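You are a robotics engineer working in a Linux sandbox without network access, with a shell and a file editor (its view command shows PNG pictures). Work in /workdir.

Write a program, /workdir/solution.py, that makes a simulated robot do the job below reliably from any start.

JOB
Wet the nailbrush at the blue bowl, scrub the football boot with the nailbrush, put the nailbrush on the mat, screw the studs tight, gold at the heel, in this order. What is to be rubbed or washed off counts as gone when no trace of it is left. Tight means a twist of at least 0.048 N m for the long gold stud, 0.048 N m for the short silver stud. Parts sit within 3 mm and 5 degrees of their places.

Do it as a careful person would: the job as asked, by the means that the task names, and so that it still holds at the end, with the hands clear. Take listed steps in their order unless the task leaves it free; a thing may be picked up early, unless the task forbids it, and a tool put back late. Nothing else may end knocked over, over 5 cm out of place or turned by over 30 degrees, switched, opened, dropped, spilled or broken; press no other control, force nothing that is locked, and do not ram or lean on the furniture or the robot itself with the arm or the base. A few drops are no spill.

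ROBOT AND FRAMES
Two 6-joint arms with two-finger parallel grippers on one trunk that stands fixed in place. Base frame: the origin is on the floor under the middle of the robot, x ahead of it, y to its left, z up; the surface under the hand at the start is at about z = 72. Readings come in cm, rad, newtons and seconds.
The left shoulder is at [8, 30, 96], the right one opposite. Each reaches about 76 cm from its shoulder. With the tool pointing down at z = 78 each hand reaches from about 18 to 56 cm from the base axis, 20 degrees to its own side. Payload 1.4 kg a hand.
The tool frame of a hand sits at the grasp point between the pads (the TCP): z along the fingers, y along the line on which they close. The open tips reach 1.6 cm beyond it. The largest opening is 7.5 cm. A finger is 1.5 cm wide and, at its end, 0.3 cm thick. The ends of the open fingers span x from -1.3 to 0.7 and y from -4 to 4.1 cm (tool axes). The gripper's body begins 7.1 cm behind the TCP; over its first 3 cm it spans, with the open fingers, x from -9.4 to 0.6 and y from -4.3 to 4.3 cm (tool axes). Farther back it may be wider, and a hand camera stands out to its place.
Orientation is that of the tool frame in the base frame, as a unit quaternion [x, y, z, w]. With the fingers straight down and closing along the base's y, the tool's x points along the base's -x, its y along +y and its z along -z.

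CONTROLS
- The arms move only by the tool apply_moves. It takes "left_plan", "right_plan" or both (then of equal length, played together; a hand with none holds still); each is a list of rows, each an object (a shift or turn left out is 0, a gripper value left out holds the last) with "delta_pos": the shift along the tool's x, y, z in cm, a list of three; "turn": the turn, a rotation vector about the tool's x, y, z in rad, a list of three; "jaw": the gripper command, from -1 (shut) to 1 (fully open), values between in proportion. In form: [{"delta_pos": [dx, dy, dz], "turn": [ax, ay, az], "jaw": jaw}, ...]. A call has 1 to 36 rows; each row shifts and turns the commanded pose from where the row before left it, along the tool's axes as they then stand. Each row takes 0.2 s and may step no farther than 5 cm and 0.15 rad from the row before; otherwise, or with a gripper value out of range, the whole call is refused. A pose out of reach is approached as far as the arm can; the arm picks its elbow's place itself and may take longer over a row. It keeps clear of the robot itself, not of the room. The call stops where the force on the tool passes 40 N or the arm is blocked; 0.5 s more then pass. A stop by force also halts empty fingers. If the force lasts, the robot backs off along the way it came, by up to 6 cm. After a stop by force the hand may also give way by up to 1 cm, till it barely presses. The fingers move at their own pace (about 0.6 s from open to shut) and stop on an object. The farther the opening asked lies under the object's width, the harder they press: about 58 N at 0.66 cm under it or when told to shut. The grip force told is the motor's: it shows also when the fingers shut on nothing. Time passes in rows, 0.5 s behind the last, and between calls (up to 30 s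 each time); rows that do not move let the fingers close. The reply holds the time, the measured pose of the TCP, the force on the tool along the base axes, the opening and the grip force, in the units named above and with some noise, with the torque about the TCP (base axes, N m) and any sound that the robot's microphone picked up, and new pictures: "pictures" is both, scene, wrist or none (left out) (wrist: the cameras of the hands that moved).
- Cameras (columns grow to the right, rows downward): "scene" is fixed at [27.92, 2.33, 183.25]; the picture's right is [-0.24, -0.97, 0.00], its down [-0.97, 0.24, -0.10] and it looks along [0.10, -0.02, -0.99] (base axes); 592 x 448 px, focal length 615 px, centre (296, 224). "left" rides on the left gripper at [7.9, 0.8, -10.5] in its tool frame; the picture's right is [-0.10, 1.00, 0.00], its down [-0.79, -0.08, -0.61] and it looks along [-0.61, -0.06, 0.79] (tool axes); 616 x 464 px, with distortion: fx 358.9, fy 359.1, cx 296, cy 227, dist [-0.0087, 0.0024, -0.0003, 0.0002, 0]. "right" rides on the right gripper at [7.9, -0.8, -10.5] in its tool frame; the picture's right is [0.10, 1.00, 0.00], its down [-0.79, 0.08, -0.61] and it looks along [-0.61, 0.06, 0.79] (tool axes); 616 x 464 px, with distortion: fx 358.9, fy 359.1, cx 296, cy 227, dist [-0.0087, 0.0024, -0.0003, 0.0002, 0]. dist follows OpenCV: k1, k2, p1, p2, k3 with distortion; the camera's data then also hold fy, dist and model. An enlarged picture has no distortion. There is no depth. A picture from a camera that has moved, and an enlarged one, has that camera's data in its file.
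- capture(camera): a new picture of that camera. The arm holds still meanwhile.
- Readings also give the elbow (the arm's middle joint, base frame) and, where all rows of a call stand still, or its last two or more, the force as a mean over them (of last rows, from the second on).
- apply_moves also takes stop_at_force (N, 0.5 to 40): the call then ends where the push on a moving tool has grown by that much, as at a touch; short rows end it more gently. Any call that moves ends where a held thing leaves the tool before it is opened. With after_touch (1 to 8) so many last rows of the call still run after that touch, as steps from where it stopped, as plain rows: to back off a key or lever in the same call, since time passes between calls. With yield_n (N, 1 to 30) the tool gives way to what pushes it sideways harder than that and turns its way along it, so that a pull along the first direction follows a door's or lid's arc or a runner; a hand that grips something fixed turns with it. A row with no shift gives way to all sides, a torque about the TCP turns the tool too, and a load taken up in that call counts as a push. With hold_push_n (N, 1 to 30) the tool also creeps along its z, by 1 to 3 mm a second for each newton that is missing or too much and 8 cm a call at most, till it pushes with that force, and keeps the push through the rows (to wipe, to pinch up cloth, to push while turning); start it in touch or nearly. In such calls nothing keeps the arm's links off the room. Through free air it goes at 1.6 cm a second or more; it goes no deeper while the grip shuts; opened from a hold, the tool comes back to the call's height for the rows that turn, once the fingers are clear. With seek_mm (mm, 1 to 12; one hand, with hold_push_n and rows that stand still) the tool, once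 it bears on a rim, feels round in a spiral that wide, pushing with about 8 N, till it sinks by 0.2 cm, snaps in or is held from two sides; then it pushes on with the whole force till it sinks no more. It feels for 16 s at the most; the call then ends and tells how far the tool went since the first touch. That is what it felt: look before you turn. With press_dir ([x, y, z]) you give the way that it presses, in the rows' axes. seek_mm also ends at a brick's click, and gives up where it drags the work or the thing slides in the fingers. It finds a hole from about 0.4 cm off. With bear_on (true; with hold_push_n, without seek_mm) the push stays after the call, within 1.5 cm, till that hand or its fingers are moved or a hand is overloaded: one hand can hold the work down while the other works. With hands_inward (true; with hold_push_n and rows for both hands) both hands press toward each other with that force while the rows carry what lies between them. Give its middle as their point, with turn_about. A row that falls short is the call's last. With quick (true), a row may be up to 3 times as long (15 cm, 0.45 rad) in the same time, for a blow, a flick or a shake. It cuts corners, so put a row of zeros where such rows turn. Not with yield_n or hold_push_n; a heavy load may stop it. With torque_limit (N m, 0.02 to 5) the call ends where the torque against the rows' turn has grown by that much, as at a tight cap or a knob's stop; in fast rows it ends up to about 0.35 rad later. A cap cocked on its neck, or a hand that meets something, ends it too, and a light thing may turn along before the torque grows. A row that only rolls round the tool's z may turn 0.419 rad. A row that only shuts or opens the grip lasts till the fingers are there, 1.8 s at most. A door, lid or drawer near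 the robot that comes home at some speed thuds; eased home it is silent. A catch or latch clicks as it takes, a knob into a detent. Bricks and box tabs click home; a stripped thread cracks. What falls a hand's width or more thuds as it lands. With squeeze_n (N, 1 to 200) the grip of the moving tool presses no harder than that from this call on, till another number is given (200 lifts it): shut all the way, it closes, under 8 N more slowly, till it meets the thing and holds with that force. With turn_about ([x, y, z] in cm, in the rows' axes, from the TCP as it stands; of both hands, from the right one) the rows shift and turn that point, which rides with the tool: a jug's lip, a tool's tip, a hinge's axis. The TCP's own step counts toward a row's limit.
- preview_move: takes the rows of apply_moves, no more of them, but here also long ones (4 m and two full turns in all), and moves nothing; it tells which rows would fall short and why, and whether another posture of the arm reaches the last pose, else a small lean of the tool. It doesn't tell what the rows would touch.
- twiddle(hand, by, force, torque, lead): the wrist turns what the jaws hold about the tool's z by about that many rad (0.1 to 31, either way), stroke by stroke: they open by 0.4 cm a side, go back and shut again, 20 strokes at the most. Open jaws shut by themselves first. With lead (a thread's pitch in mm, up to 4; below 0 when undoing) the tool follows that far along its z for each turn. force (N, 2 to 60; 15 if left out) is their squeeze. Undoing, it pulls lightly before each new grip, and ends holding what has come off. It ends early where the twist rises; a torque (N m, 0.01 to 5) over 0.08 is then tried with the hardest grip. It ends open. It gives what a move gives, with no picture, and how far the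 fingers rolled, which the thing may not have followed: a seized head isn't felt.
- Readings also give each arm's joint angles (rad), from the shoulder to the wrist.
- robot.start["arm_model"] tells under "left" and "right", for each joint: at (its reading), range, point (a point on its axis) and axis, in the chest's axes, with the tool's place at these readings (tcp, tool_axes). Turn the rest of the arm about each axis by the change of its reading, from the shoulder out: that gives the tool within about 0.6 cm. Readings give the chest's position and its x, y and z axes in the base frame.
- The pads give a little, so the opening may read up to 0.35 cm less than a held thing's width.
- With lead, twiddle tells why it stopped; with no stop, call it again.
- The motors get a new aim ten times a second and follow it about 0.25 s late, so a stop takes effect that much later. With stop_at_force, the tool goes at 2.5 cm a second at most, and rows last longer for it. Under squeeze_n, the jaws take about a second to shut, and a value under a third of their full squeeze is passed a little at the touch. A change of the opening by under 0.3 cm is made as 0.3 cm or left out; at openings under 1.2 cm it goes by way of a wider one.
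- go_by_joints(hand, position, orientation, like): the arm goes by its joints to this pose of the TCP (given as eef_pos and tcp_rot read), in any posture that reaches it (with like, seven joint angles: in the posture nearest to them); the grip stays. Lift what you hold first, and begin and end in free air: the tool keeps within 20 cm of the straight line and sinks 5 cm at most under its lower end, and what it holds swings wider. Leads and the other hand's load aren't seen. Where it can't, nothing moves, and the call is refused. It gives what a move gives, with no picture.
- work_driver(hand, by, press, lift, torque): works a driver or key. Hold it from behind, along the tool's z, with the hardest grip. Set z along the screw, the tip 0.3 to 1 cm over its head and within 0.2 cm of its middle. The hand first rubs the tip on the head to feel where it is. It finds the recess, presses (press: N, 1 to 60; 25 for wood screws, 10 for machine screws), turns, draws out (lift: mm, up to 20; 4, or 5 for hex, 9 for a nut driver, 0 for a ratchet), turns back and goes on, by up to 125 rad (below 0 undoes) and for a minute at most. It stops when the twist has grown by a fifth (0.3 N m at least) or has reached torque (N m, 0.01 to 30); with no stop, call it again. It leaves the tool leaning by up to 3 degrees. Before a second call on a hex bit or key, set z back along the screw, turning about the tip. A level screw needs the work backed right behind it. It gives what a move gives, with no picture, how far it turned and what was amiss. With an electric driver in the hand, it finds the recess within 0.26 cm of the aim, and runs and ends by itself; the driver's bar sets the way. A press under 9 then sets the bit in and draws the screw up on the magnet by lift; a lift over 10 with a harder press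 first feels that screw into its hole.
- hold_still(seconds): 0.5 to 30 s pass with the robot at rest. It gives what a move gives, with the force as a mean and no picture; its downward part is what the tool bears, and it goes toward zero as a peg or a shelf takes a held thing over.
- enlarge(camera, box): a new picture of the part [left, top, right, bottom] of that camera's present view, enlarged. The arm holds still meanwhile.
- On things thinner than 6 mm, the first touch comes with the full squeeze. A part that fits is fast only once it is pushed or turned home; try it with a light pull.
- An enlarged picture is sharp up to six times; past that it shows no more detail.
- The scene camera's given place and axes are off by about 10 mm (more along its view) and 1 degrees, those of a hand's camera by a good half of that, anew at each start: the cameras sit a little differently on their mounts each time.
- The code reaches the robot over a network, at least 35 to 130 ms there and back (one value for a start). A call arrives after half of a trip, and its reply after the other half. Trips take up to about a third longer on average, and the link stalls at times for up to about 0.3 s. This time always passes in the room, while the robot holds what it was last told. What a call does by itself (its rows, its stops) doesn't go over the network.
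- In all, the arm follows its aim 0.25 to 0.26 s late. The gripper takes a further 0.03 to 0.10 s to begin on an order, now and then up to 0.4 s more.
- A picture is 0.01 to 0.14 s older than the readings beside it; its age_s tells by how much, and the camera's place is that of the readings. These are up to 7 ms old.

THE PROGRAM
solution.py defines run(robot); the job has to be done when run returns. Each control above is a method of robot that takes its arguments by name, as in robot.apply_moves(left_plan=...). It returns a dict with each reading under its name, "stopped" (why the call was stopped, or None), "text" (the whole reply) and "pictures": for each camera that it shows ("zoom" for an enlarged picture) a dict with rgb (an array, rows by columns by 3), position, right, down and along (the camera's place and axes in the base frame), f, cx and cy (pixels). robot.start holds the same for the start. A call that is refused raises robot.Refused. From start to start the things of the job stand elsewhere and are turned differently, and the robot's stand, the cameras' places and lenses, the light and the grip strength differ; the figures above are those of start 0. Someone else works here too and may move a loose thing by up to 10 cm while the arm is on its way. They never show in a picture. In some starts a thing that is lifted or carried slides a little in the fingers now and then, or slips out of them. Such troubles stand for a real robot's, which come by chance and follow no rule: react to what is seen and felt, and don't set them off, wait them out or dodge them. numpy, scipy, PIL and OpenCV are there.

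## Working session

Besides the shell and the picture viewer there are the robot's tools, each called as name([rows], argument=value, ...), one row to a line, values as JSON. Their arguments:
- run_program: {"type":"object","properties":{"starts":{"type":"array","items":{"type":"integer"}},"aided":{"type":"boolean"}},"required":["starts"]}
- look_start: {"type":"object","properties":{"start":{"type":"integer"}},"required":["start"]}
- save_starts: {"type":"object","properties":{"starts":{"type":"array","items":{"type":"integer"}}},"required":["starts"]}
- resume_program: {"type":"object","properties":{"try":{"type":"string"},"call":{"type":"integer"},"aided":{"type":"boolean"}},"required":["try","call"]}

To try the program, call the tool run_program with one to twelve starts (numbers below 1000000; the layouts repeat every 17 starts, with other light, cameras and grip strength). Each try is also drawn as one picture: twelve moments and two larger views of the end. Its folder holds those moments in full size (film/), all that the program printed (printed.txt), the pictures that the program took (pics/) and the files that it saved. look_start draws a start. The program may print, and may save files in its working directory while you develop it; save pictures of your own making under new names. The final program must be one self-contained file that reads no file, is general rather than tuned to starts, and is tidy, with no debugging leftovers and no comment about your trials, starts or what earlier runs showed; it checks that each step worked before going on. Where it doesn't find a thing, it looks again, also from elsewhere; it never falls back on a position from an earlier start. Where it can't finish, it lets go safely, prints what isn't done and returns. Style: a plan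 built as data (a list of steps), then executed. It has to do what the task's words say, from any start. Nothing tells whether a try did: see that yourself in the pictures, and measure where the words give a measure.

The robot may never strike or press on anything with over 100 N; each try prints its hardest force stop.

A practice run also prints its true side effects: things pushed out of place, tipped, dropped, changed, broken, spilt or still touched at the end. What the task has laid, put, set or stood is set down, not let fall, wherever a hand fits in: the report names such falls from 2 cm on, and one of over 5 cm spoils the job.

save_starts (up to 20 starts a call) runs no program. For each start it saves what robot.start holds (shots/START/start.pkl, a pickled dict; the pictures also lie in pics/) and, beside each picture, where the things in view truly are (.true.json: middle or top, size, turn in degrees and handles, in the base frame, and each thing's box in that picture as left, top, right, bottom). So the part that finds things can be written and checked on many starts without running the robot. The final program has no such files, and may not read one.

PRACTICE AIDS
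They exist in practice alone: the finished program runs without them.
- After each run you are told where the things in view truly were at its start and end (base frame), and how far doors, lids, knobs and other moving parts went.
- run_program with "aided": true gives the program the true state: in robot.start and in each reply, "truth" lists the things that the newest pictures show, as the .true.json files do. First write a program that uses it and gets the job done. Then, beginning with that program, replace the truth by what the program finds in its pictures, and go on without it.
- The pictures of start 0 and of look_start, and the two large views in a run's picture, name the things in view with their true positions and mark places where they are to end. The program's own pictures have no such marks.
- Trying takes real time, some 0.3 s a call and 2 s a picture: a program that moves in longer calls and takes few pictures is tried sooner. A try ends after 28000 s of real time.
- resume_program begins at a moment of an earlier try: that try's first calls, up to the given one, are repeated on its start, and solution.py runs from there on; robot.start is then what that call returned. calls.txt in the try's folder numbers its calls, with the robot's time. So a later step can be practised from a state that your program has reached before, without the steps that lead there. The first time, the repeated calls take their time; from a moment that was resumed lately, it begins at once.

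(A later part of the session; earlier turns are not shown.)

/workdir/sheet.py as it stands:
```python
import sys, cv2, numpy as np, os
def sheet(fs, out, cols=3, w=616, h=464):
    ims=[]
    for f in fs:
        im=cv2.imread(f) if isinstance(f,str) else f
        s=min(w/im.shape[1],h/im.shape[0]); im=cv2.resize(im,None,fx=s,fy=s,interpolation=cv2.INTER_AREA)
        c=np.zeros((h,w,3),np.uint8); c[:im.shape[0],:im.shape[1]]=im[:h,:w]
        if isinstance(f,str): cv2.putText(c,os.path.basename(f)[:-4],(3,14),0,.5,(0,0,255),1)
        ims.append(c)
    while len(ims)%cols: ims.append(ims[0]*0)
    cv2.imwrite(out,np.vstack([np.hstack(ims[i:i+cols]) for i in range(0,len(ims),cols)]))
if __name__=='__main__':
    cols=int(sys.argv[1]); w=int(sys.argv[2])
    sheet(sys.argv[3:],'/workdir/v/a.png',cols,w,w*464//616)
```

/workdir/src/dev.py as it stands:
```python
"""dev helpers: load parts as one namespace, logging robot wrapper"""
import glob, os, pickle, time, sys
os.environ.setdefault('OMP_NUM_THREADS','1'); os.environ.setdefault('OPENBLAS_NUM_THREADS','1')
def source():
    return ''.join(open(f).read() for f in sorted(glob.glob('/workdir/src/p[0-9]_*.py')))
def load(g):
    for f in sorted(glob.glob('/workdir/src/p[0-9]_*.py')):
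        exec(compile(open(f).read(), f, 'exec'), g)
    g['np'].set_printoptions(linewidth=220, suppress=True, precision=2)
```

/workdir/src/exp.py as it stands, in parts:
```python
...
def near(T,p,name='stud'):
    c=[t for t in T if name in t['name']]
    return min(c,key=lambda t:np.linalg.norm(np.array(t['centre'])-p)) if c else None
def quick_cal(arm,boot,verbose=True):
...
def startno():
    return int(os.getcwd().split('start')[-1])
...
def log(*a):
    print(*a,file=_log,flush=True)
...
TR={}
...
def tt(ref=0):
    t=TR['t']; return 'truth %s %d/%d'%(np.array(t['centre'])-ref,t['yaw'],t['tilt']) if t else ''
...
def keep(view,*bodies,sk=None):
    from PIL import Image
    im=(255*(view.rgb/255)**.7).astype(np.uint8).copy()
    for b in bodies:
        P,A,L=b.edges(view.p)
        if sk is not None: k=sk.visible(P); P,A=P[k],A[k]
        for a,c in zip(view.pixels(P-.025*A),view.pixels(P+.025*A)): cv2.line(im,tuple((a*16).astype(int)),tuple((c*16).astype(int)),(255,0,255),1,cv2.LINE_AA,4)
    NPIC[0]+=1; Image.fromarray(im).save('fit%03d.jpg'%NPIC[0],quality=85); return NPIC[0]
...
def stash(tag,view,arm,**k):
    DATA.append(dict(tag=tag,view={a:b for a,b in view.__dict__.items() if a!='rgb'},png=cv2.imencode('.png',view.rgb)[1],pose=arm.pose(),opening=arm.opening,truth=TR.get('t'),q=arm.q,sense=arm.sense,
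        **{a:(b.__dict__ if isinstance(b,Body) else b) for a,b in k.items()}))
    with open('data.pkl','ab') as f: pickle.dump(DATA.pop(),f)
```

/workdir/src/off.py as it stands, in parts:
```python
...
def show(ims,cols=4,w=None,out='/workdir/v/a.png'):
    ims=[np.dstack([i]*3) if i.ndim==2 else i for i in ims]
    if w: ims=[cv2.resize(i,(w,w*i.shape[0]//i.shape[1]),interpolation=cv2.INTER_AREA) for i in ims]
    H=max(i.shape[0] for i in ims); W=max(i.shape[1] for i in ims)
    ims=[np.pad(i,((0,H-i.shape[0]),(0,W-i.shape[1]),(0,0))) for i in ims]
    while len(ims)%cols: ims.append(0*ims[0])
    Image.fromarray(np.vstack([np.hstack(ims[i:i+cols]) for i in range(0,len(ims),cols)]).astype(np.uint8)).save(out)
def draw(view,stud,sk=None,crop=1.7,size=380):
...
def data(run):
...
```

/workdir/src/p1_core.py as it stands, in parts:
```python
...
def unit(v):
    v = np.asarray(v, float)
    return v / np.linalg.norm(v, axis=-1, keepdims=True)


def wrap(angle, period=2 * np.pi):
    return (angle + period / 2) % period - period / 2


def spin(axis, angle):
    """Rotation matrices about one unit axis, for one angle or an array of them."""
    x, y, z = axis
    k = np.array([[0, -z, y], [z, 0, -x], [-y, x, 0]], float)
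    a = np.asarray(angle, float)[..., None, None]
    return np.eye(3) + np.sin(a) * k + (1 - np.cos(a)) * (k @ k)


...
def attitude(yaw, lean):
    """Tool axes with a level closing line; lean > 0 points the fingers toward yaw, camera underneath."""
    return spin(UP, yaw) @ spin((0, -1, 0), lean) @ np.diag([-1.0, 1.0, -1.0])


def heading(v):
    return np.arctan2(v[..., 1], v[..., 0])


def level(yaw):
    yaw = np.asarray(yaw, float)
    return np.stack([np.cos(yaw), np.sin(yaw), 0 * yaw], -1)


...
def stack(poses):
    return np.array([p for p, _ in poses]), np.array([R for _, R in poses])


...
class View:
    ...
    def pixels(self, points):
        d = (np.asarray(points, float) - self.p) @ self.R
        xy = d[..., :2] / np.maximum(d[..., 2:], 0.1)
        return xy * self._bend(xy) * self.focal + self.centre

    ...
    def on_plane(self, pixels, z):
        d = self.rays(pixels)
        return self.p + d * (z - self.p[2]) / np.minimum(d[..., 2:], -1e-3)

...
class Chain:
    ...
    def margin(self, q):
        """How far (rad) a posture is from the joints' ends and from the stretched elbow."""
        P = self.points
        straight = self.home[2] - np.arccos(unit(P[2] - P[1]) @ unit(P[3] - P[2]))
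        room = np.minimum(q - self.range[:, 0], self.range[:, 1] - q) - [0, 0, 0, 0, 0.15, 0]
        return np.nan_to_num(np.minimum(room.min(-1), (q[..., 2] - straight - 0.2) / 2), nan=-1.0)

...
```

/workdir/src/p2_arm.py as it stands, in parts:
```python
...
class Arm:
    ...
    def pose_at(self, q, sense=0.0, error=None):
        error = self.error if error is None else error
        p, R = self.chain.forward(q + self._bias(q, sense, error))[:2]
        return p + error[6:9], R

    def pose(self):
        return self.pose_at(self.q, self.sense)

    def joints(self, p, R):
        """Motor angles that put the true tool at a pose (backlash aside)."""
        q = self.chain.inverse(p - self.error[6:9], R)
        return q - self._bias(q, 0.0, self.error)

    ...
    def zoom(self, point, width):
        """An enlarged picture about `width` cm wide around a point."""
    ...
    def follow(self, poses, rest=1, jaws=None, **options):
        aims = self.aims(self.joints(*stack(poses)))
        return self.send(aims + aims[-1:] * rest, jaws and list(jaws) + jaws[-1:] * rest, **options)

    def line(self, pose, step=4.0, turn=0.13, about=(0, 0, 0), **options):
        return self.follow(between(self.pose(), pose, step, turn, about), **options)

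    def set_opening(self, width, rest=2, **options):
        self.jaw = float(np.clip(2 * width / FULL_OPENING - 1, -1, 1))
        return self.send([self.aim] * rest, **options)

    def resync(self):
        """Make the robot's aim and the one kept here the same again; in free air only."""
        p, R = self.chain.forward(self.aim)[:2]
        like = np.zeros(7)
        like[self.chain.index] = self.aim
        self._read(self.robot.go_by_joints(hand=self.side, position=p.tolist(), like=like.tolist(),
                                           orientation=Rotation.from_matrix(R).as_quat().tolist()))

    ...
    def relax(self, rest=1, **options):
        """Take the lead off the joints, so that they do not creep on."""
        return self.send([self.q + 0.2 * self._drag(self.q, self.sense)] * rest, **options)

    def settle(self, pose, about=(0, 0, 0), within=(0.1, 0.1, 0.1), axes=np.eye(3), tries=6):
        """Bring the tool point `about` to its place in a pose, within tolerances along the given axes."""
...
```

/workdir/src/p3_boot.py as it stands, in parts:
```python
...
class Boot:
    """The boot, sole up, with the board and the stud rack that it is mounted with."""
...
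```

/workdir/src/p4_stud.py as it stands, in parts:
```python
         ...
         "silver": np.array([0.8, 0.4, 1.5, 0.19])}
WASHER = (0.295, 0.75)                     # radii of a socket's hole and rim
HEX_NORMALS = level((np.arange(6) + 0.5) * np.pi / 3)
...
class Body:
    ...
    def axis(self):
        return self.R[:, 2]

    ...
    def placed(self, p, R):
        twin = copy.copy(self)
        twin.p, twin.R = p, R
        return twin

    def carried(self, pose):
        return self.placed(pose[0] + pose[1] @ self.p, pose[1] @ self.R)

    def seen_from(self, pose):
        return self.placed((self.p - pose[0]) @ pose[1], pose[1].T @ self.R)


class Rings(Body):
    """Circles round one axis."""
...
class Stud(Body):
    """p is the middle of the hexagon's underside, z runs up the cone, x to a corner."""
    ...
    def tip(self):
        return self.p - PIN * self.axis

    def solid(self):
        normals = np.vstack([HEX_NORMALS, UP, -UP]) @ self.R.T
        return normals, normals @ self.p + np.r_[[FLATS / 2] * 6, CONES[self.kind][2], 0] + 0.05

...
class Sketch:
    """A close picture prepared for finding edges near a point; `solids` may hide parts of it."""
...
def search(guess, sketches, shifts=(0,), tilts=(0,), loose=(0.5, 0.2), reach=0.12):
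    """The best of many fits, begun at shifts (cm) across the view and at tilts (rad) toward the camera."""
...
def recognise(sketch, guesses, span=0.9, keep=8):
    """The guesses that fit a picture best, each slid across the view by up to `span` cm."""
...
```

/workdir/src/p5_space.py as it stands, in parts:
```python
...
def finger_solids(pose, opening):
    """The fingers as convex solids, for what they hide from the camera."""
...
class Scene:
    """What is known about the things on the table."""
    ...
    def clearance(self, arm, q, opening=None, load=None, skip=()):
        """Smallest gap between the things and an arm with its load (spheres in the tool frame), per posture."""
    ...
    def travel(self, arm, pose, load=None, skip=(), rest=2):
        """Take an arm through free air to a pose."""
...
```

```bash
cd /workdir; grep -h "stopped" runs/011_start*/log.txt | cut -c1-600; grep -c . runs/011_start35/log.txt; grep "^F\|^  F" runs/011_start35/log.txt | sed 's/\["left joints.*//' | cut -c1-200; cat > /tmp/t2.py <<'E'
exec(open('/workdir/src/off.py').read())
ims=[]
for st in (1,18,35,52):
    D=data(f'runs/011_start{st}')
    for d in D:
        if d['tag'].startswith('sock'):
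            v=d['view']; k=d['k']; sk=Sketch(v,k); r0=Rings(k,WASHER)
            r=search(r0,[sk],shifts=np.linspace(-.2,.2,5),loose=(.6,.003),reach=.07); r.kind='r'
            y=heading(v.R[:,2]); print(st,d['tag'],'%.2f'%r.score,r.p,(r.p-k)@np.stack([level(y),level(y+np.pi/2),UP],1),'plane',v.on_plane(v.pixels(r.p),86.42))
            ims.append(draw(v,r,crop=1.0,size=370))
show(ims,5)
E
python3 /tmp/t2.py
```

```text
stroke2 t116 at [-0.3  -0.23  0.69] yaw 6.6 open 1.66 grip 4.5 F [-1.6  1.7 -0.1] M [0.01, 0.02, -0.07] stopped in row 32 (left hand): the held thing left the tool; the commanded pose is now the measured one 
84
F3 t124 at [0.08 0.07 0.67] yaw -26.2 open 1.65 grip 7.2 F [ 2.5 -1.6 -1.7] M [-0.05, -0.08, 0.08]  
  F 3 turned 34 total 302
F5 t134 at [0.01 0.11 0.56] yaw -0.4 open 1.65 grip 5.9 F [ 5.31 -4.01 -1.25] M [-0.02, 0.06, 0.04]  
  F 5 turned 34 total 336
F8 t143 at [0.29 0.2  0.58] yaw 26.0 open 1.64 grip 10.1 F [ 5.84 -3.94 -2.25] M [0.02, 0.01, 0.04]  
  F 8 turned 34 total 370
F8 t151 at [0.18 0.03 0.82] yaw -8.3 open 1.62 grip 10.9 F [ 5.8  -3.45 -0.04] M [-0.01, 0.09, 0.06]  
  F 8 turned 34 total 404
F12 t161 at [0.13 0.13 0.56] yaw 18.0 open 1.62 grip 14.1 F [ 5.14 -3.63 -1.13] M [-0.04, -0.03, 0.06]  
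  F 12 turned 33 total 437
F16 t169 at [-0.04  0.13  0.5 ] yaw -15.4 open 1.62 grip 14.9 F [ 4.95 -3.17 -1.67] M [-0.04, 0.04, 0.06]  
  F 16 turned 34 total 471
F24 t178 at [0.07 0.12 0.53] yaw 10.9 open 1.60 grip 20.7 F [ 5.34 -3.74 -1.42] M [0.04, 0.03, 0.08]  
  F 24 turned 34 total 505
F36 t186 at [0.03 0.09 0.53] yaw -23.6 open 1.59 grip 34.0 F [ 5.51 -3.09  0.14] M [0.01, 0.03, 0.05]  
  F 36 turned 34 total 539
F58 t194 at [0.07 0.12 0.54] yaw 2.6 open 1.57 grip 55.9 F [ 5.75 -4.08 -1.46] M [0.06, -0.02, 0.08]  
  F 58 turned 34 total 573
F58 t203 at [0.29 0.32 0.57] yaw 29.1 open 1.57 grip 55.9 F [ 5.46 -4.08 -1.51] M [-0.02, -0.11, 0.05]  
  F 58 turned 33 total 606
1 sock6.0 0.42 [47.   11.09 86.53] [-0.07  0.01  0.13] plane [47.15 11.17 86.42]
1 sock4.0 0.41 [46.94 11.08 86.56] [-0.13  0.03  0.16] plane [47.18 11.21 86.42]
1 sock2.5 0.40 [46.9 11.  86.6] [-0.2  -0.02  0.2 ] plane [47.26 11.2  86.42]
1 sock1.2 0.39 [46.82 10.98 86.54] [-0.28  0.01  0.14] plane [47.12 11.15 86.42]
1 sock0.5 0.36 [46.87 11.03 86.52] [-0.21  0.03  0.12] plane [47.16 11.2  86.42]
18 sock6.0 0.42 [46.93 11.18 86.45] [-0.08  0.12  0.05] plane [46.97 11.2  86.42]
18 sock4.0 0.41 [46.89 11.15 86.53] [-0.13  0.11  0.13] plane [47.07 11.24 86.42]
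18 sock2.5 0.40 [46.91 11.09 86.53] [-0.14  0.05  0.13] plane [47.13 11.21 86.42]
18 sock1.2 0.42 [46.94 11.15 86.48] [-0.09  0.09  0.08] plane [47.09 11.23 86.42]
18 sock0.5 0.39 [46.85 11.08 86.53] [-0.2   0.08  0.13] plane [47.16 11.25 86.42]
35 sock6.0 0.41 [46.99 11.05 86.56] [-0.1  -0.03  0.16] plane [47.16 11.15 86.42]
35 sock4.0 0.40 [46.95 10.91 86.58] [-0.2  -0.12  0.18] plane [47.19 11.07 86.42]
35 sock2.5 0.39 [46.92 10.98 86.59] [-0.2  -0.05  0.19] plane [47.23 11.17 86.42]
35 sock1.2 0.37 [46.9  10.92 86.58] [-0.24 -0.09  0.18] plane [47.28 11.16 86.42]
35 sock0.5 0.37 [47.08 11.03 86.5 ] [-0.03 -0.09  0.1 ] plane [47.29 11.16 86.42]
52 sock6.0 0.43 [47.01 11.09 86.54] [-0.05  0.    0.14] plane [47.16 11.19 86.42]
52 sock4.0 0.41 [46.97 11.06 86.55] [-0.11 -0.01  0.15] plane [47.18 11.19 86.42]
52 sock2.5 0.40 [46.89 10.92 86.56] [-0.25 -0.09  0.16] plane [47.17 11.1  86.42]
52 sock1.2 0.39 [46.86 10.98 86.56] [-0.25 -0.02  0.16] plane [47.21 11.2  86.42]
52 sock0.5 0.40 [47.11 11.1  86.48] [ 0.03 -0.04  0.08] plane [47.28 11.21 86.42]
```

View /workdir/v/a.png

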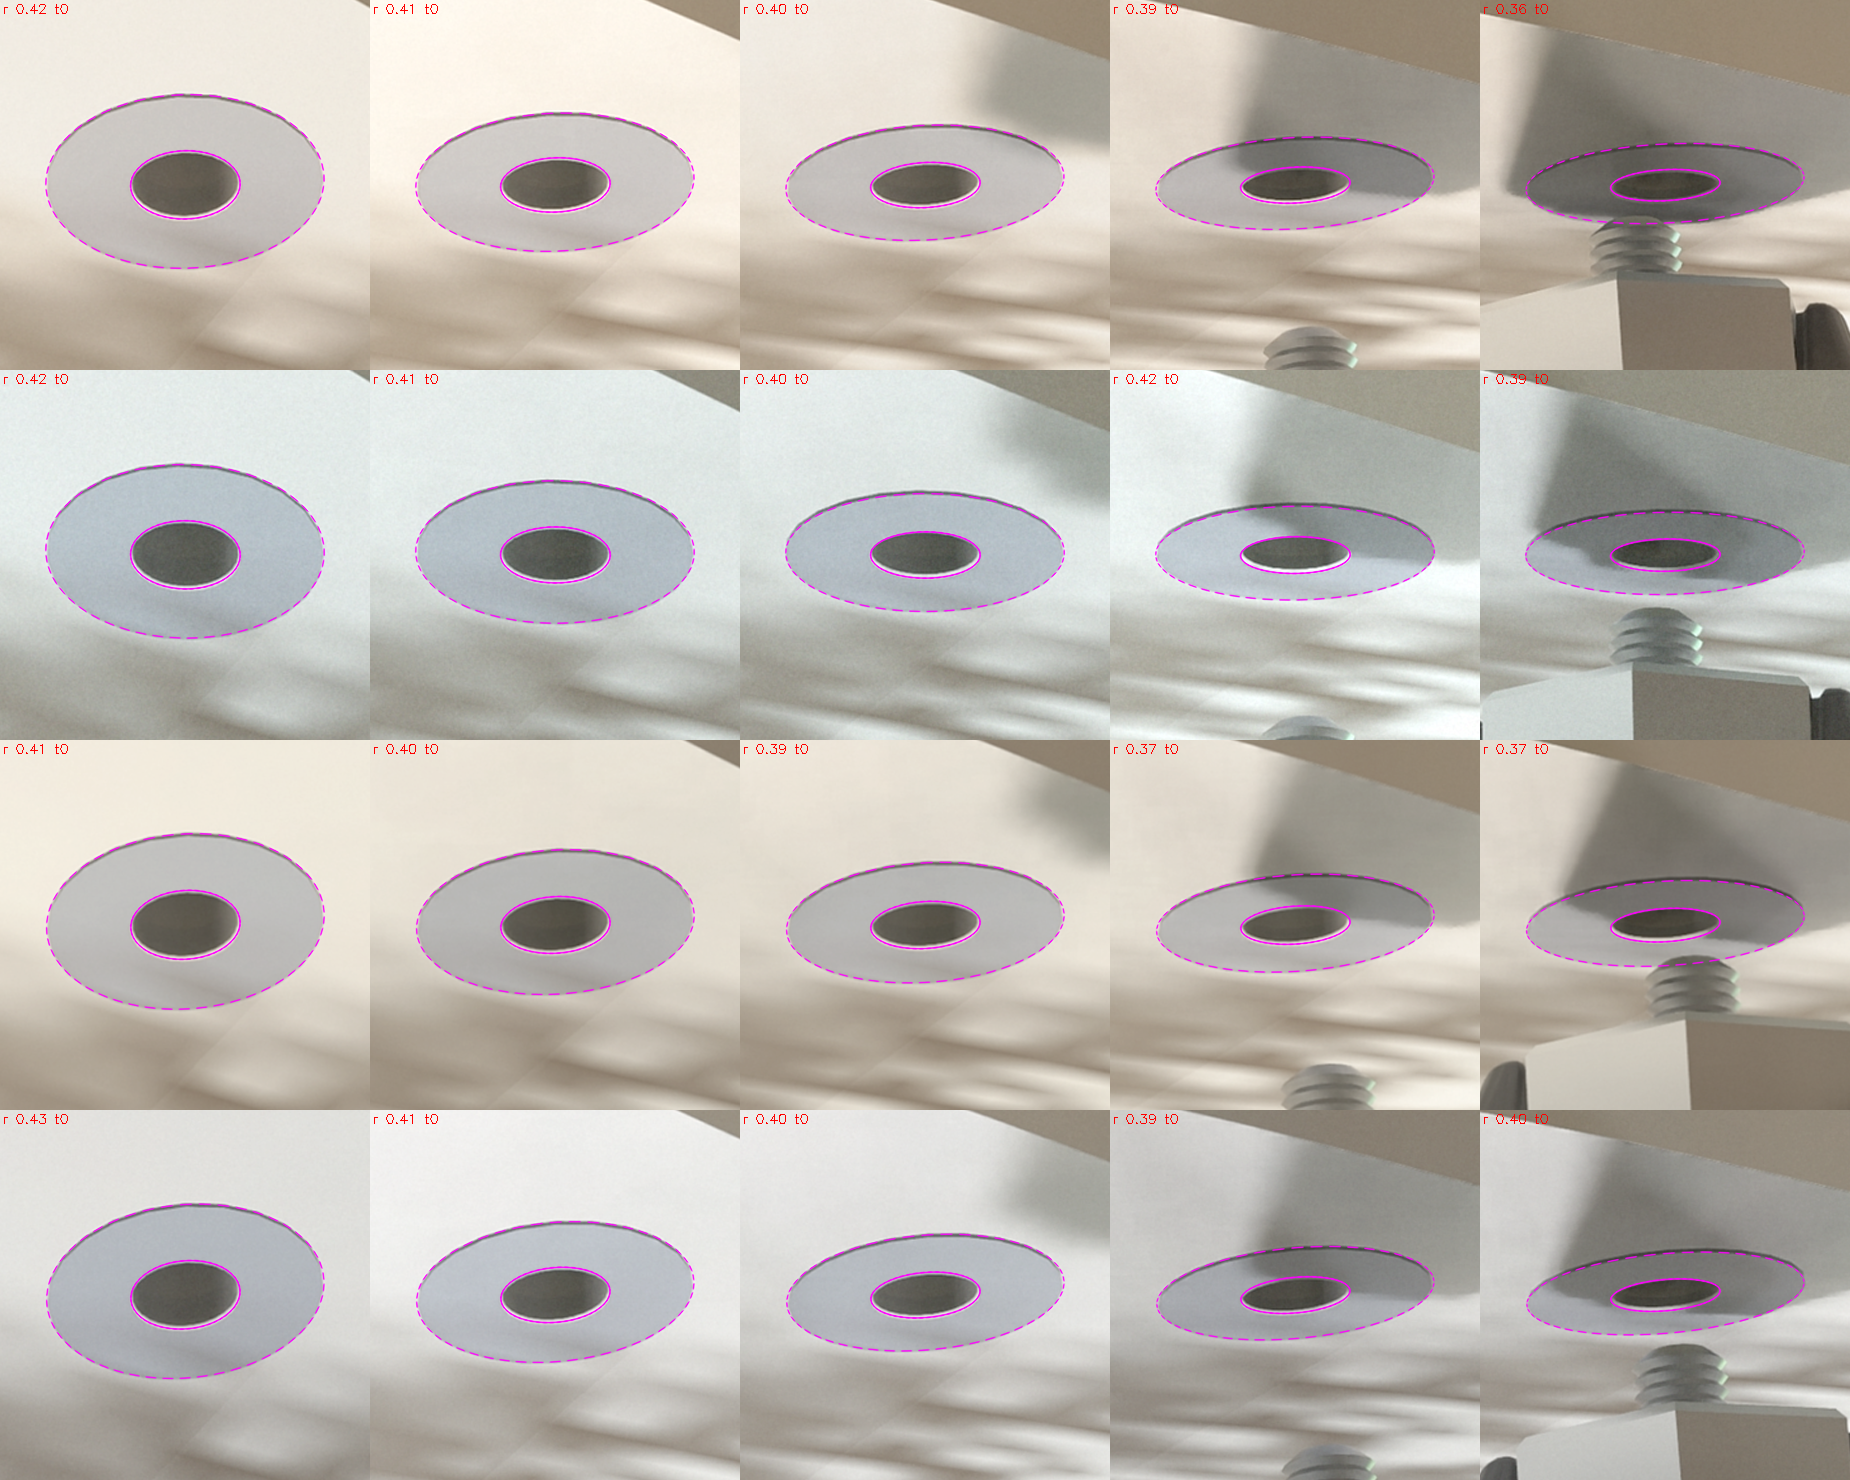

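```bash
cd /workdir
sed -i 's/WASHER = (0.295, 0.75)  /WASHER = (0.29, 0.754)  /' src/p4_stud.py
cat > src/p6_fit.py <<'E'


# ---------------------------------------------------------------- screwing a stud in

WASHER_TOP = 0.07                         # above the sole
PITCH = 0.08
GRIP = np.array([0.22, 0.0, 1.32])        # where a leaning hand takes the hexagon, tool frame
ROUND_STUD = 3.0                          # opening that clears the hexagon's corners


def hand_heading(R):
    return heading(R[..., 1]) - np.pi / 2


def upright(held, tip, yaw):
    """Tool pose at a heading that holds a stud upright with its pin's end at a point."""
    sideways = unit(np.array([0, 1.0, 0]) - held.axis * held.axis[1])
    R = spin(UP, yaw) @ np.array([np.cross(sideways, held.axis), sideways, held.axis])
    return tip - R @ held.tip, R


def longest_run(allowed):
    """First and last index of the longest row of True."""
    labels, count = ndimage.label(allowed)
    if not count:
        return None
    run = np.nonzero(labels == np.bincount(labels)[1:].argmax() + 1)[0]
    return run[0], run[-1]


def swing(scene, arm, point, pose_at, opening, skip=()):
    """The widest range of headings round a point through which the hand can turn."""
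    yaws = heading(point - arm.base) + np.arange(-100, 101, 5) * DEG
    q = arm.joints(*stack([pose_at(yaw) for yaw in yaws]))
    run = longest_run((arm.chain.margin(q) > 0.04) & (scene.clearance(arm, q, opening, skip=skip) > 0.02))
    return (yaws[run[0]], yaws[run[1]]) if run else (0.0, 0.0)


def arc(pose_at, start, end, step=0.135):
    return [pose_at(yaw) for yaw in np.linspace(start, end, 2 + int(abs(end - start) / step))[1:]]


def watch(arm, guess, span=0.0, tilt=8 * DEG, width=5.0):
    """Fit a stud in a new close picture; it may lie up to `span` cm from the guess."""
    view = arm.zoom(guess.middle, width)
    sketch = Sketch(view, guess.middle, finger_solids(arm.pose(), arm.opening))
    tilts = np.linspace(-tilt, tilt, 2 * int(tilt / (4 * DEG) + 0.5) + 1)
    if span:
        guess = recognise(sketch, [guess], span)[0]
    stud = search(guess, [sketch], (0,) if span else (-0.12, 0, 0.12), tilts)
    return stud, sketch


def find_washer(sketch, place):
    washer = search(Rings(place, WASHER), [sketch], np.linspace(-0.3, 0.3, 7), loose=(0.6, 0.003), reach=0.07)
    return washer
E
cat >> src/exp.py <<'E'
def spy(robot):
    """log every zoom's truth"""
    real=robot.enlarge
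    def enlarge(**k):
        r=real(**k); TR['all']=r.get('truth',[]); return r
    robot.enlarge=enlarge
    g=globals(); w=g['watch']
    def watch(arm,guess,*a,**k):
        s,sk=w(arm,guess,*a,**k); TR['t']=near(TR['all'],s.middle); i=keep(sk.view,s,sk=sk); h=s.seen_from(arm.pose())
        if TR.get('stash'): stash('watch',sk.view,arm,stud=s,guess=guess)
        log('  see',i,s.kind[0],'%.2f'%s.score,'mid',s.middle,'tilt %.1f yaw %.1f'%(s.tilt/DEG,heading(s.R[:,0])/DEG),'in',h.middle,tt()); return s,sk
    g['watch']=watch
def say(tag,arm,G=np.zeros(3),ref=np.zeros(3)):
    p,R=arm.pose(); r=arm.reply
    log(tag,'t%.0f'%r['clock'],'at',p+R@G-ref,'yaw %.1f'%(heading(R[:,1])/DEG-90),'open %.2f'%arm.opening,'grip',r[arm.side+'_grip_force'],'F',arm.force,'M',r[arm.side+'_moment'],r['stopped'] or '', [l for l in r['text'].split('\n') if not l.startswith(('left','right','chest','clock','stopped'))] or '')
E
cat > solution.py <<'E'
import sys; sys.path.insert(0,'/workdir/src')
import dev,pickle,time; dev.load(globals()); exec(open('/workdir/src/exp.py').read())
def run(robot):
    T=robot.start['truth']; b=near(T,0,'boot')['centre']; spy(robot)
    sc=Scene(); boot=sc.boot=sc.board=Boot([b[0],b[1],86.4],0)
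    L=Arm(robot,'left'); quick_cal(L,boot,False)
    n=startno(); kind,sock,force,tl={1:('silver',3,10,None),18:('silver',4,10,.06),35:('gold',0,10,.15),52:('gold',1,8,None)}[n]
    lean=45*DEG; G=GRIP
    stud=Stud('silver',[32.6,3.8,73.4],spin(UP,-57*DEG)) if kind=='silver' else Stud('gold',[32.5,24.6,73.4],spin(UP,5*DEG))
    def grasp(s): 
        R=attitude(heading(s.R[:,0]),lean); return s.middle-R@G,R
    L.jaw=-.2
    p,R=grasp(stud); sc.travel(L,(p+[0,0,2.6],R)); L.resync(); L.relax(); stud,_=watch(L,stud,.9)
    L.line(grasp(stud),step=.7); L.settle(grasp(stud),G,tries=3); L.relax()
    for i in range(5):
        stud,_=watch(L,stud); h=stud.seen_from(L.pose()).middle-G
        if abs(h[1])<.035 and np.linalg.norm(h)<.15: break
        L.settle(grasp(stud),G,(.12,.025,.12),L.pose()[1],tries=3); L.relax(); say('centre',L,G,stud.middle)
    L.set_opening(0,rest=9,squeeze_n=6); L.set_opening(0,rest=3,squeeze_n=40); say('firm',L,G,stud.middle)
    if L.opening<1: return
    held=stud.seen_from(L.pose())
    p,R=L.pose(); L.line((p+[0,0,3],R),step=1); held=watch(L,held.carried(L.pose()))[0].seen_from(L.pose())
    k=boot.sockets[sock]+WASHER_TOP*UP
    lo,hi=swing(sc,L,k,lambda y:upright(held,k,y),2.0); log('swing',lo/DEG,hi/DEG); hi=min(hi,(lo+hi)/2+1); lo=max(lo,hi-2)
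    sc.travel(L,upright(held,k+4.5*UP,hi)); L.relax()
    w=find_washer(Sketch(L.zoom(k,3),k),k); log('washer %.2f'%w.score,w.p-k); k=w.p
    for attempt in range(4):
        L.line(upright(held,k+.3*UP,hi),step=.7); L.relax()
        for i in range(4):
            s,sk=watch(L,held.carried(L.pose())); held=s.seen_from(L.pose())
            w=find_washer(Sketch(sk.view,k,sk.solids+[s.solid()]),k); ray=unit(k-sk.view.p); d=w.p-k
            k=k+d-ray*(d@ray); log('washer %.2f'%w.score,d,'tip',s.tip-k)
            if np.linalg.norm((s.tip-k)[:2])<.07: break
            L.settle(upright(held,k+.25*UP,hi),held.tip,(.04,.04,.15),tries=4); L.relax()
        L.follow([upright(held,k+d*UP,hi) for d in (.05,-.1,-.25,-.4,-.4)]); say('down',L,held.tip,k)
        L.follow(arc(lambda y:upright(held,k-.35*UP,y),hi,lo,.1)); say('first',L,held.tip,k)
        L.follow([upright(held,k+d*UP,lo) for d in (.1,.3,.5,.7)],rest=2); say('lift',L,held.tip,k)
        s,sk=watch(L,held.carried(L.pose()),.9,16*DEG); held=s.seen_from(L.pose())
        w=find_washer(Sketch(sk.view,k,sk.solids+[s.solid()]),k); log('washer %.2f'%w.score,w.p-k,'tip',s.tip-w.p)
        if s.tip[2]-k[2]<.15: log('ENGAGED'); break
        ray=unit(k-sk.view.p); d=w.p-k; k=k+d-ray*(d@ray)
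        L.follow(arc(lambda y:upright(held,k+.8*UP,y),lo,hi))
    else: print('never'); return
    total=(hi-lo)/DEG
    L.relax(); L.set_opening(3.0,rest=3); s,_=watch(L,s,.6)
    if s.tilt>8*DEG: print('not engaged'); return
    z=.4
    def turnpose(yaw,z,lean=50*DEG):
        R=attitude(yaw,lean); return k+[0,0,max(z+.425,.6)]-R@G,R
    lo,hi=swing(sc,L,k,lambda y:turnpose(y,0),3.0); log('swing',lo/DEG,hi/DEG); hi=min(hi,(lo+hi)/2+1.6); lo=max(lo,hi-3.2)
    def cycle(s,force,span,hold=False,tag='',**opt):
        y1=hi-(hi-heading(s.R[:,0]))%(np.pi/3); now=hand_heading(L.pose()[1]); span=min(span,y1-lo)
        if hold: y1=now+wrap(y1-now-.3,np.pi/3)+.3
        poses=arc(lambda y:turnpose(y,z+.2),now,y1)+[turnpose(y1,z)]; nb=len(poses)
        poses+=[turnpose(y1,z)]*(6 if force>=8 else 10)
        L.follow(poses,rest=0,jaws=[-.2]*nb+[-1]*(len(poses)-nb),squeeze_n=force)
        if hold: say('shut',L,G,k)
        L.follow(arc(lambda y:turnpose(y,z-.03),y1,y1-span,.05 if hold else .135),rest=3 if hold else 1,**opt); say(tag+' span %.0f'%(span/DEG),L,G,k)
        if hold: watch(L,s,.6)
        L.jaw=-.2; L.relax(2)
        return watch(L,s.placed(s.p,spin(UP,hand_heading(L.pose()[1]))) if not hold else s,.6)[0]
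    last=TR['t']['yaw']; stuck=0
    for st in range(26):
        s=cycle(s,force if total<1850 else 5,180*DEG if total<1700 else 50*DEG,tag='stroke%d'%st,**({'torque_limit':tl} if tl and (st<2 or total>1700) else {})); z=np.clip(s.p[2]-k[2],0,.5); k[:2]+=.5*(s.p-k)[:2]
        d=(last-TR['t']['yaw']+20)%360-20; last=TR['t']['yaw']; total+=d; log('  height %.3f turned %d total %d'%(s.p[2]-k[2],d,total))
        if total>1850 and d<35: break
    for F in (5,8,8,12,12,16,24,36,58,58):
        s=Stud(kind,k,spin(UP,TR['t']['yaw']*DEG)); z=0
        s=cycle(s,F,30*DEG,True,'F%d'%F)
        d=(last-TR['t']['yaw']+20)%360-20; last=TR['t']['yaw']; total+=d; log('  F',F,'turned %d total %d'%(d,total))
    p,R=L.pose(); L.line((p+[0,0,2.5],R))
E
echo ok
```

```text
ok
```

run_program(starts=[1,18,35,52], aided=true)

```text
start 1: the program ran to its end; ended at 381 s after 170 calls; force stops 0; side effects: none; picture: runs/012_start1/film.png
truly, at the start (base frame, cm): nailbrush middle [31.9, -20.1, 74.1], turned 90.0 degrees; blue bowl middle [54.4, -24.8, 74.5], turned -122.0 degrees; football boot middle [50.0, 14.0, 82.0], turned -90.0 degrees; mat top [36.5, -20.0, 72.3], turned -90.0 degrees; long gold stud middle [32.5, 24.6, 74.1], turned -175.0 degrees; long gold stud middle [32.5, 12.6, 74.1], turned -98.0 degrees; short silver stud middle [42.7, 31.4, 73.9], turned 116.0 degrees; short silver stud middle [40.4, 21.9, 73.9], turned 146.0 degrees; short silver stud middle [32.6, 3.8, 73.9], turned 123.0 degrees; short silver stud middle [43.1, -1.1, 73.9], turned 108.0 degrees; iron shoe last middle [50.0, 14.0, 79.0], turned -90.0 degrees; small green work board middle [45.0, 14.0, 72.9], turned -90.0 degrees
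truly, at the end (base frame, cm): nailbrush middle [31.9, -20.1, 74.1], turned 90.0 degrees; blue bowl middle [54.4, -24.8, 74.5], turned -122.0 degrees; football boot middle [50.1, 14.1, 82.0], turned -90.0 degrees; mat top [36.5, -20.0, 72.3], turned -90.0 degrees; long gold stud middle [32.5, 24.6, 74.1], turned -175.0 degrees; short silver stud middle [42.7, 31.4, 73.9], turned 116.0 degrees; short silver stud middle [47.2, 11.3, 87.2], turned 106.0 degrees; short silver stud middle [43.1, -1.1, 73.9], turned 108.0 degrees; iron shoe last middle [50.1, 14.1, 79.0], turned -90.0 degrees; small green work board middle [45.1, 14.1, 72.9], turned -90.0 degrees; leaflet middle [80.9, 3.5, 85.3], turned -90.0 degrees
calibrated left True 0.76 off [ 0.46  0.31  0.21 -2.05  1.81  3.99] shift [-0.96 -0.01  0.32] cam [ 0.7   0.9  -0.88] [-0.19  0.04  0.66] lash [ 0.17  0.07  0.04  0.03  0.05 -0.  ]

start 18: the program ran to its end; ended at 387 s after 187 calls; force stops 0; side effects: none; picture: runs/012_start18/film.png
truly, at the start (base frame, cm): nailbrush middle [31.9, -20.1, 74.1], turned 90.0 degrees; blue bowl middle [54.4, -24.8, 74.5], turned -122.0 degrees; football boot middle [50.0, 14.0, 82.0], turned -90.0 degrees; mat top [36.5, -20.0, 72.3], turned -90.0 degrees; long gold stud middle [32.5, 24.6, 74.1], turned -175.0 degrees; long gold stud middle [32.5, 12.6, 74.1], turned -98.0 degrees; short silver stud middle [42.7, 31.4, 73.9], turned 116.0 degrees; short silver stud middle [40.4, 21.9, 73.9], turned 146.0 degrees; short silver stud middle [32.6, 3.8, 73.9], turned 123.0 degrees; short silver stud middle [43.1, -1.1, 73.9], turned 108.0 degrees; iron shoe last middle [50.0, 14.0, 79.0], turned -90.0 degrees; small green work board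 middle [45.0, 14.0, 72.9], turned -90.0 degrees; leaflet middle [80.9, 48.5, 85.3], turned -90.0 degrees
truly, at the end (base frame, cm): nailbrush middle [31.9, -20.1, 74.1], turned 90.0 degrees; blue bowl middle [54.4, -24.8, 74.5], turned -122.0 degrees; football boot middle [49.9, 14.1, 82.0], turned -90.0 degrees; mat top [36.5, -20.0, 72.3], turned -90.0 degrees; long gold stud middle [32.5, 24.6, 74.1], turned -175.0 degrees; long gold stud middle [32.5, 12.6, 74.1], turned -98.0 degrees; short silver stud middle [42.7, 31.4, 73.9], turned 116.0 degrees; short silver stud middle [52.4, 5.6, 86.9], turned -59.0 degrees; short silver stud middle [43.1, -1.1, 73.9], turned 107.0 degrees; iron shoe last middle [49.8, 14.1, 79.0], turned -90.0 degrees; small green work board middle [44.9, 14.1, 72.9], turned -90.0 degrees; leaflet middle [80.9, 3.5, 85.3], turned -90.0 degrees
calibrated left True 0.66 off [ 0.27  0.45  0.5  -2.32  1.69  3.78] shift [-0.99 -0.12  0.53] cam [ 0.1   0.95 -0.12] [ 0.11 -0.26  0.02] lash [0.16 0.08 0.04 0.03 0.07 0.03]

start 35: the program ran to its end; ended at 51 s after 48 calls; force stops 0; side effects: none; picture: runs/012_start35/film.png
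truly, at the start (base frame, cm): nailbrush middle [31.9, -20.1, 74.1], turned 90.0 degrees; blue bowl middle [54.4, -24.8, 74.5], turned -122.0 degrees; football boot middle [50.0, 14.0, 82.0], turned -90.0 degrees; mat top [36.5, -20.0, 72.3], turned -90.0 degrees; long gold stud middle [32.5, 24.6, 74.1], turned -175.0 degrees; long gold stud middle [32.5, 12.6, 74.1], turned -98.0 degrees; short silver stud middle [42.7, 31.4, 73.9], turned 116.0 degrees; short silver stud middle [40.4, 21.9, 73.9], turned 146.0 degrees; short silver stud middle [32.6, 3.8, 73.9], turned 123.0 degrees; short silver stud middle [43.1, -1.1, 73.9], turned 108.0 degrees; iron shoe last middle [50.0, 14.0, 79.0], turned -90.0 degrees; small green work board middle [45.0, 14.0, 72.9], turned -90.0 degrees; leaflet middle [80.9, 48.5, 85.3], turned -90.0 degrees
truly, at the end (base frame, cm): nailbrush middle [31.9, -20.1, 74.1], turned 90.0 degrees; blue bowl middle [54.4, -24.8, 74.5], turned -122.0 degrees; football boot middle [50.0, 14.0, 82.0], turned -90.0 degrees; mat top [36.5, -20.0, 72.3], turned -90.0 degrees; long gold stud middle [32.5, 24.6, 74.1], turned -175.0 degrees; long gold stud middle [32.5, 12.6, 74.1], turned -98.0 degrees; short silver stud middle [42.7, 31.4, 73.9], turned 116.0 degrees; short silver stud middle [40.4, 21.9, 73.9], turned 146.0 degrees; short silver stud middle [32.6, 3.8, 73.9], turned 123.0 degrees; short silver stud middle [43.1, -1.1, 73.9], turned 108.0 degrees; small green work board middle [45.0, 14.0, 72.9], turned -90.0 degrees; iron shoe last middle [50.0, 14.0, 79.0], turned -90.0 degrees
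calibrated left True 0.64 off [ 0.36  0.44  0.52 -2.25  1.89  3.91] shift [-0.95 -0.14  0.56] cam [ 0.5   0.06 -0.51] [ 0.03 -0.26 -0.4 ] lash [0.18 0.08 0.04 0.01 0.09 0.01]

start 52: the program ran to its end; ended at 52 s after 48 calls; force stops 0; side effects: none; picture: runs/012_start52/film.png
truly, at the start (base frame, cm): nailbrush middle [31.9, -20.1, 74.1], turned 90.0 degrees; blue bowl middle [54.4, -24.8, 74.5], turned -122.0 degrees; football boot middle [50.0, 14.0, 82.0], turned -90.0 degrees; mat top [36.5, -20.0, 72.3], turned -90.0 degrees; long gold stud middle [32.5, 24.6, 74.1], turned -175.0 degrees; long gold stud middle [32.5, 12.6, 74.1], turned -98.0 degrees; short silver stud middle [42.7, 31.4, 73.9], turned 116.0 degrees; short silver stud middle [40.4, 21.9, 73.9], turned 146.0 degrees; short silver stud middle [32.6, 3.8, 73.9], turned 123.0 degrees; short silver stud middle [43.1, -1.1, 73.9], turned 108.0 degrees; iron shoe last middle [50.0, 14.0, 79.0], turned -90.0 degrees; small green work board middle [45.0, 14.0, 72.9], turned -90.0 degrees
truly, at the end (base frame, cm): nailbrush middle [31.9, -20.1, 74.1], turned 90.0 degrees; blue bowl middle [54.4, -24.8, 74.5], turned -122.0 degrees; football boot middle [50.0, 14.0, 82.0], turned -90.0 degrees; mat top [36.5, -20.0, 72.3], turned -90.0 degrees; long gold stud middle [33.0, 25.2, 74.0], turned -172.0 degrees; long gold stud middle [32.5, 12.6, 74.1], turned -98.0 degrees; short silver stud middle [42.7, 31.4, 73.9], turned 116.0 degrees; short silver stud middle [40.4, 21.9, 73.9], turned 146.0 degrees; short silver stud middle [32.6, 3.8, 73.9], turned 123.0 degrees; short silver stud middle [43.1, -1.1, 73.9], turned 108.0 degrees; small green work board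 middle [45.0, 14.0, 72.9], turned -90.0 degrees; iron shoe last middle [50.0, 14.0, 79.0], turned -90.0 degrees
calibrated left True 0.63 off [-0.    0.35  0.46 -2.11  1.78  3.67] shift [-0.99 -0.38  0.48] cam [ 0.53 -0.09 -0.1 ] [-0.29 -0.55  0.63] lash [0.14 0.08 0.03 0.03 0.05 0.05]
```

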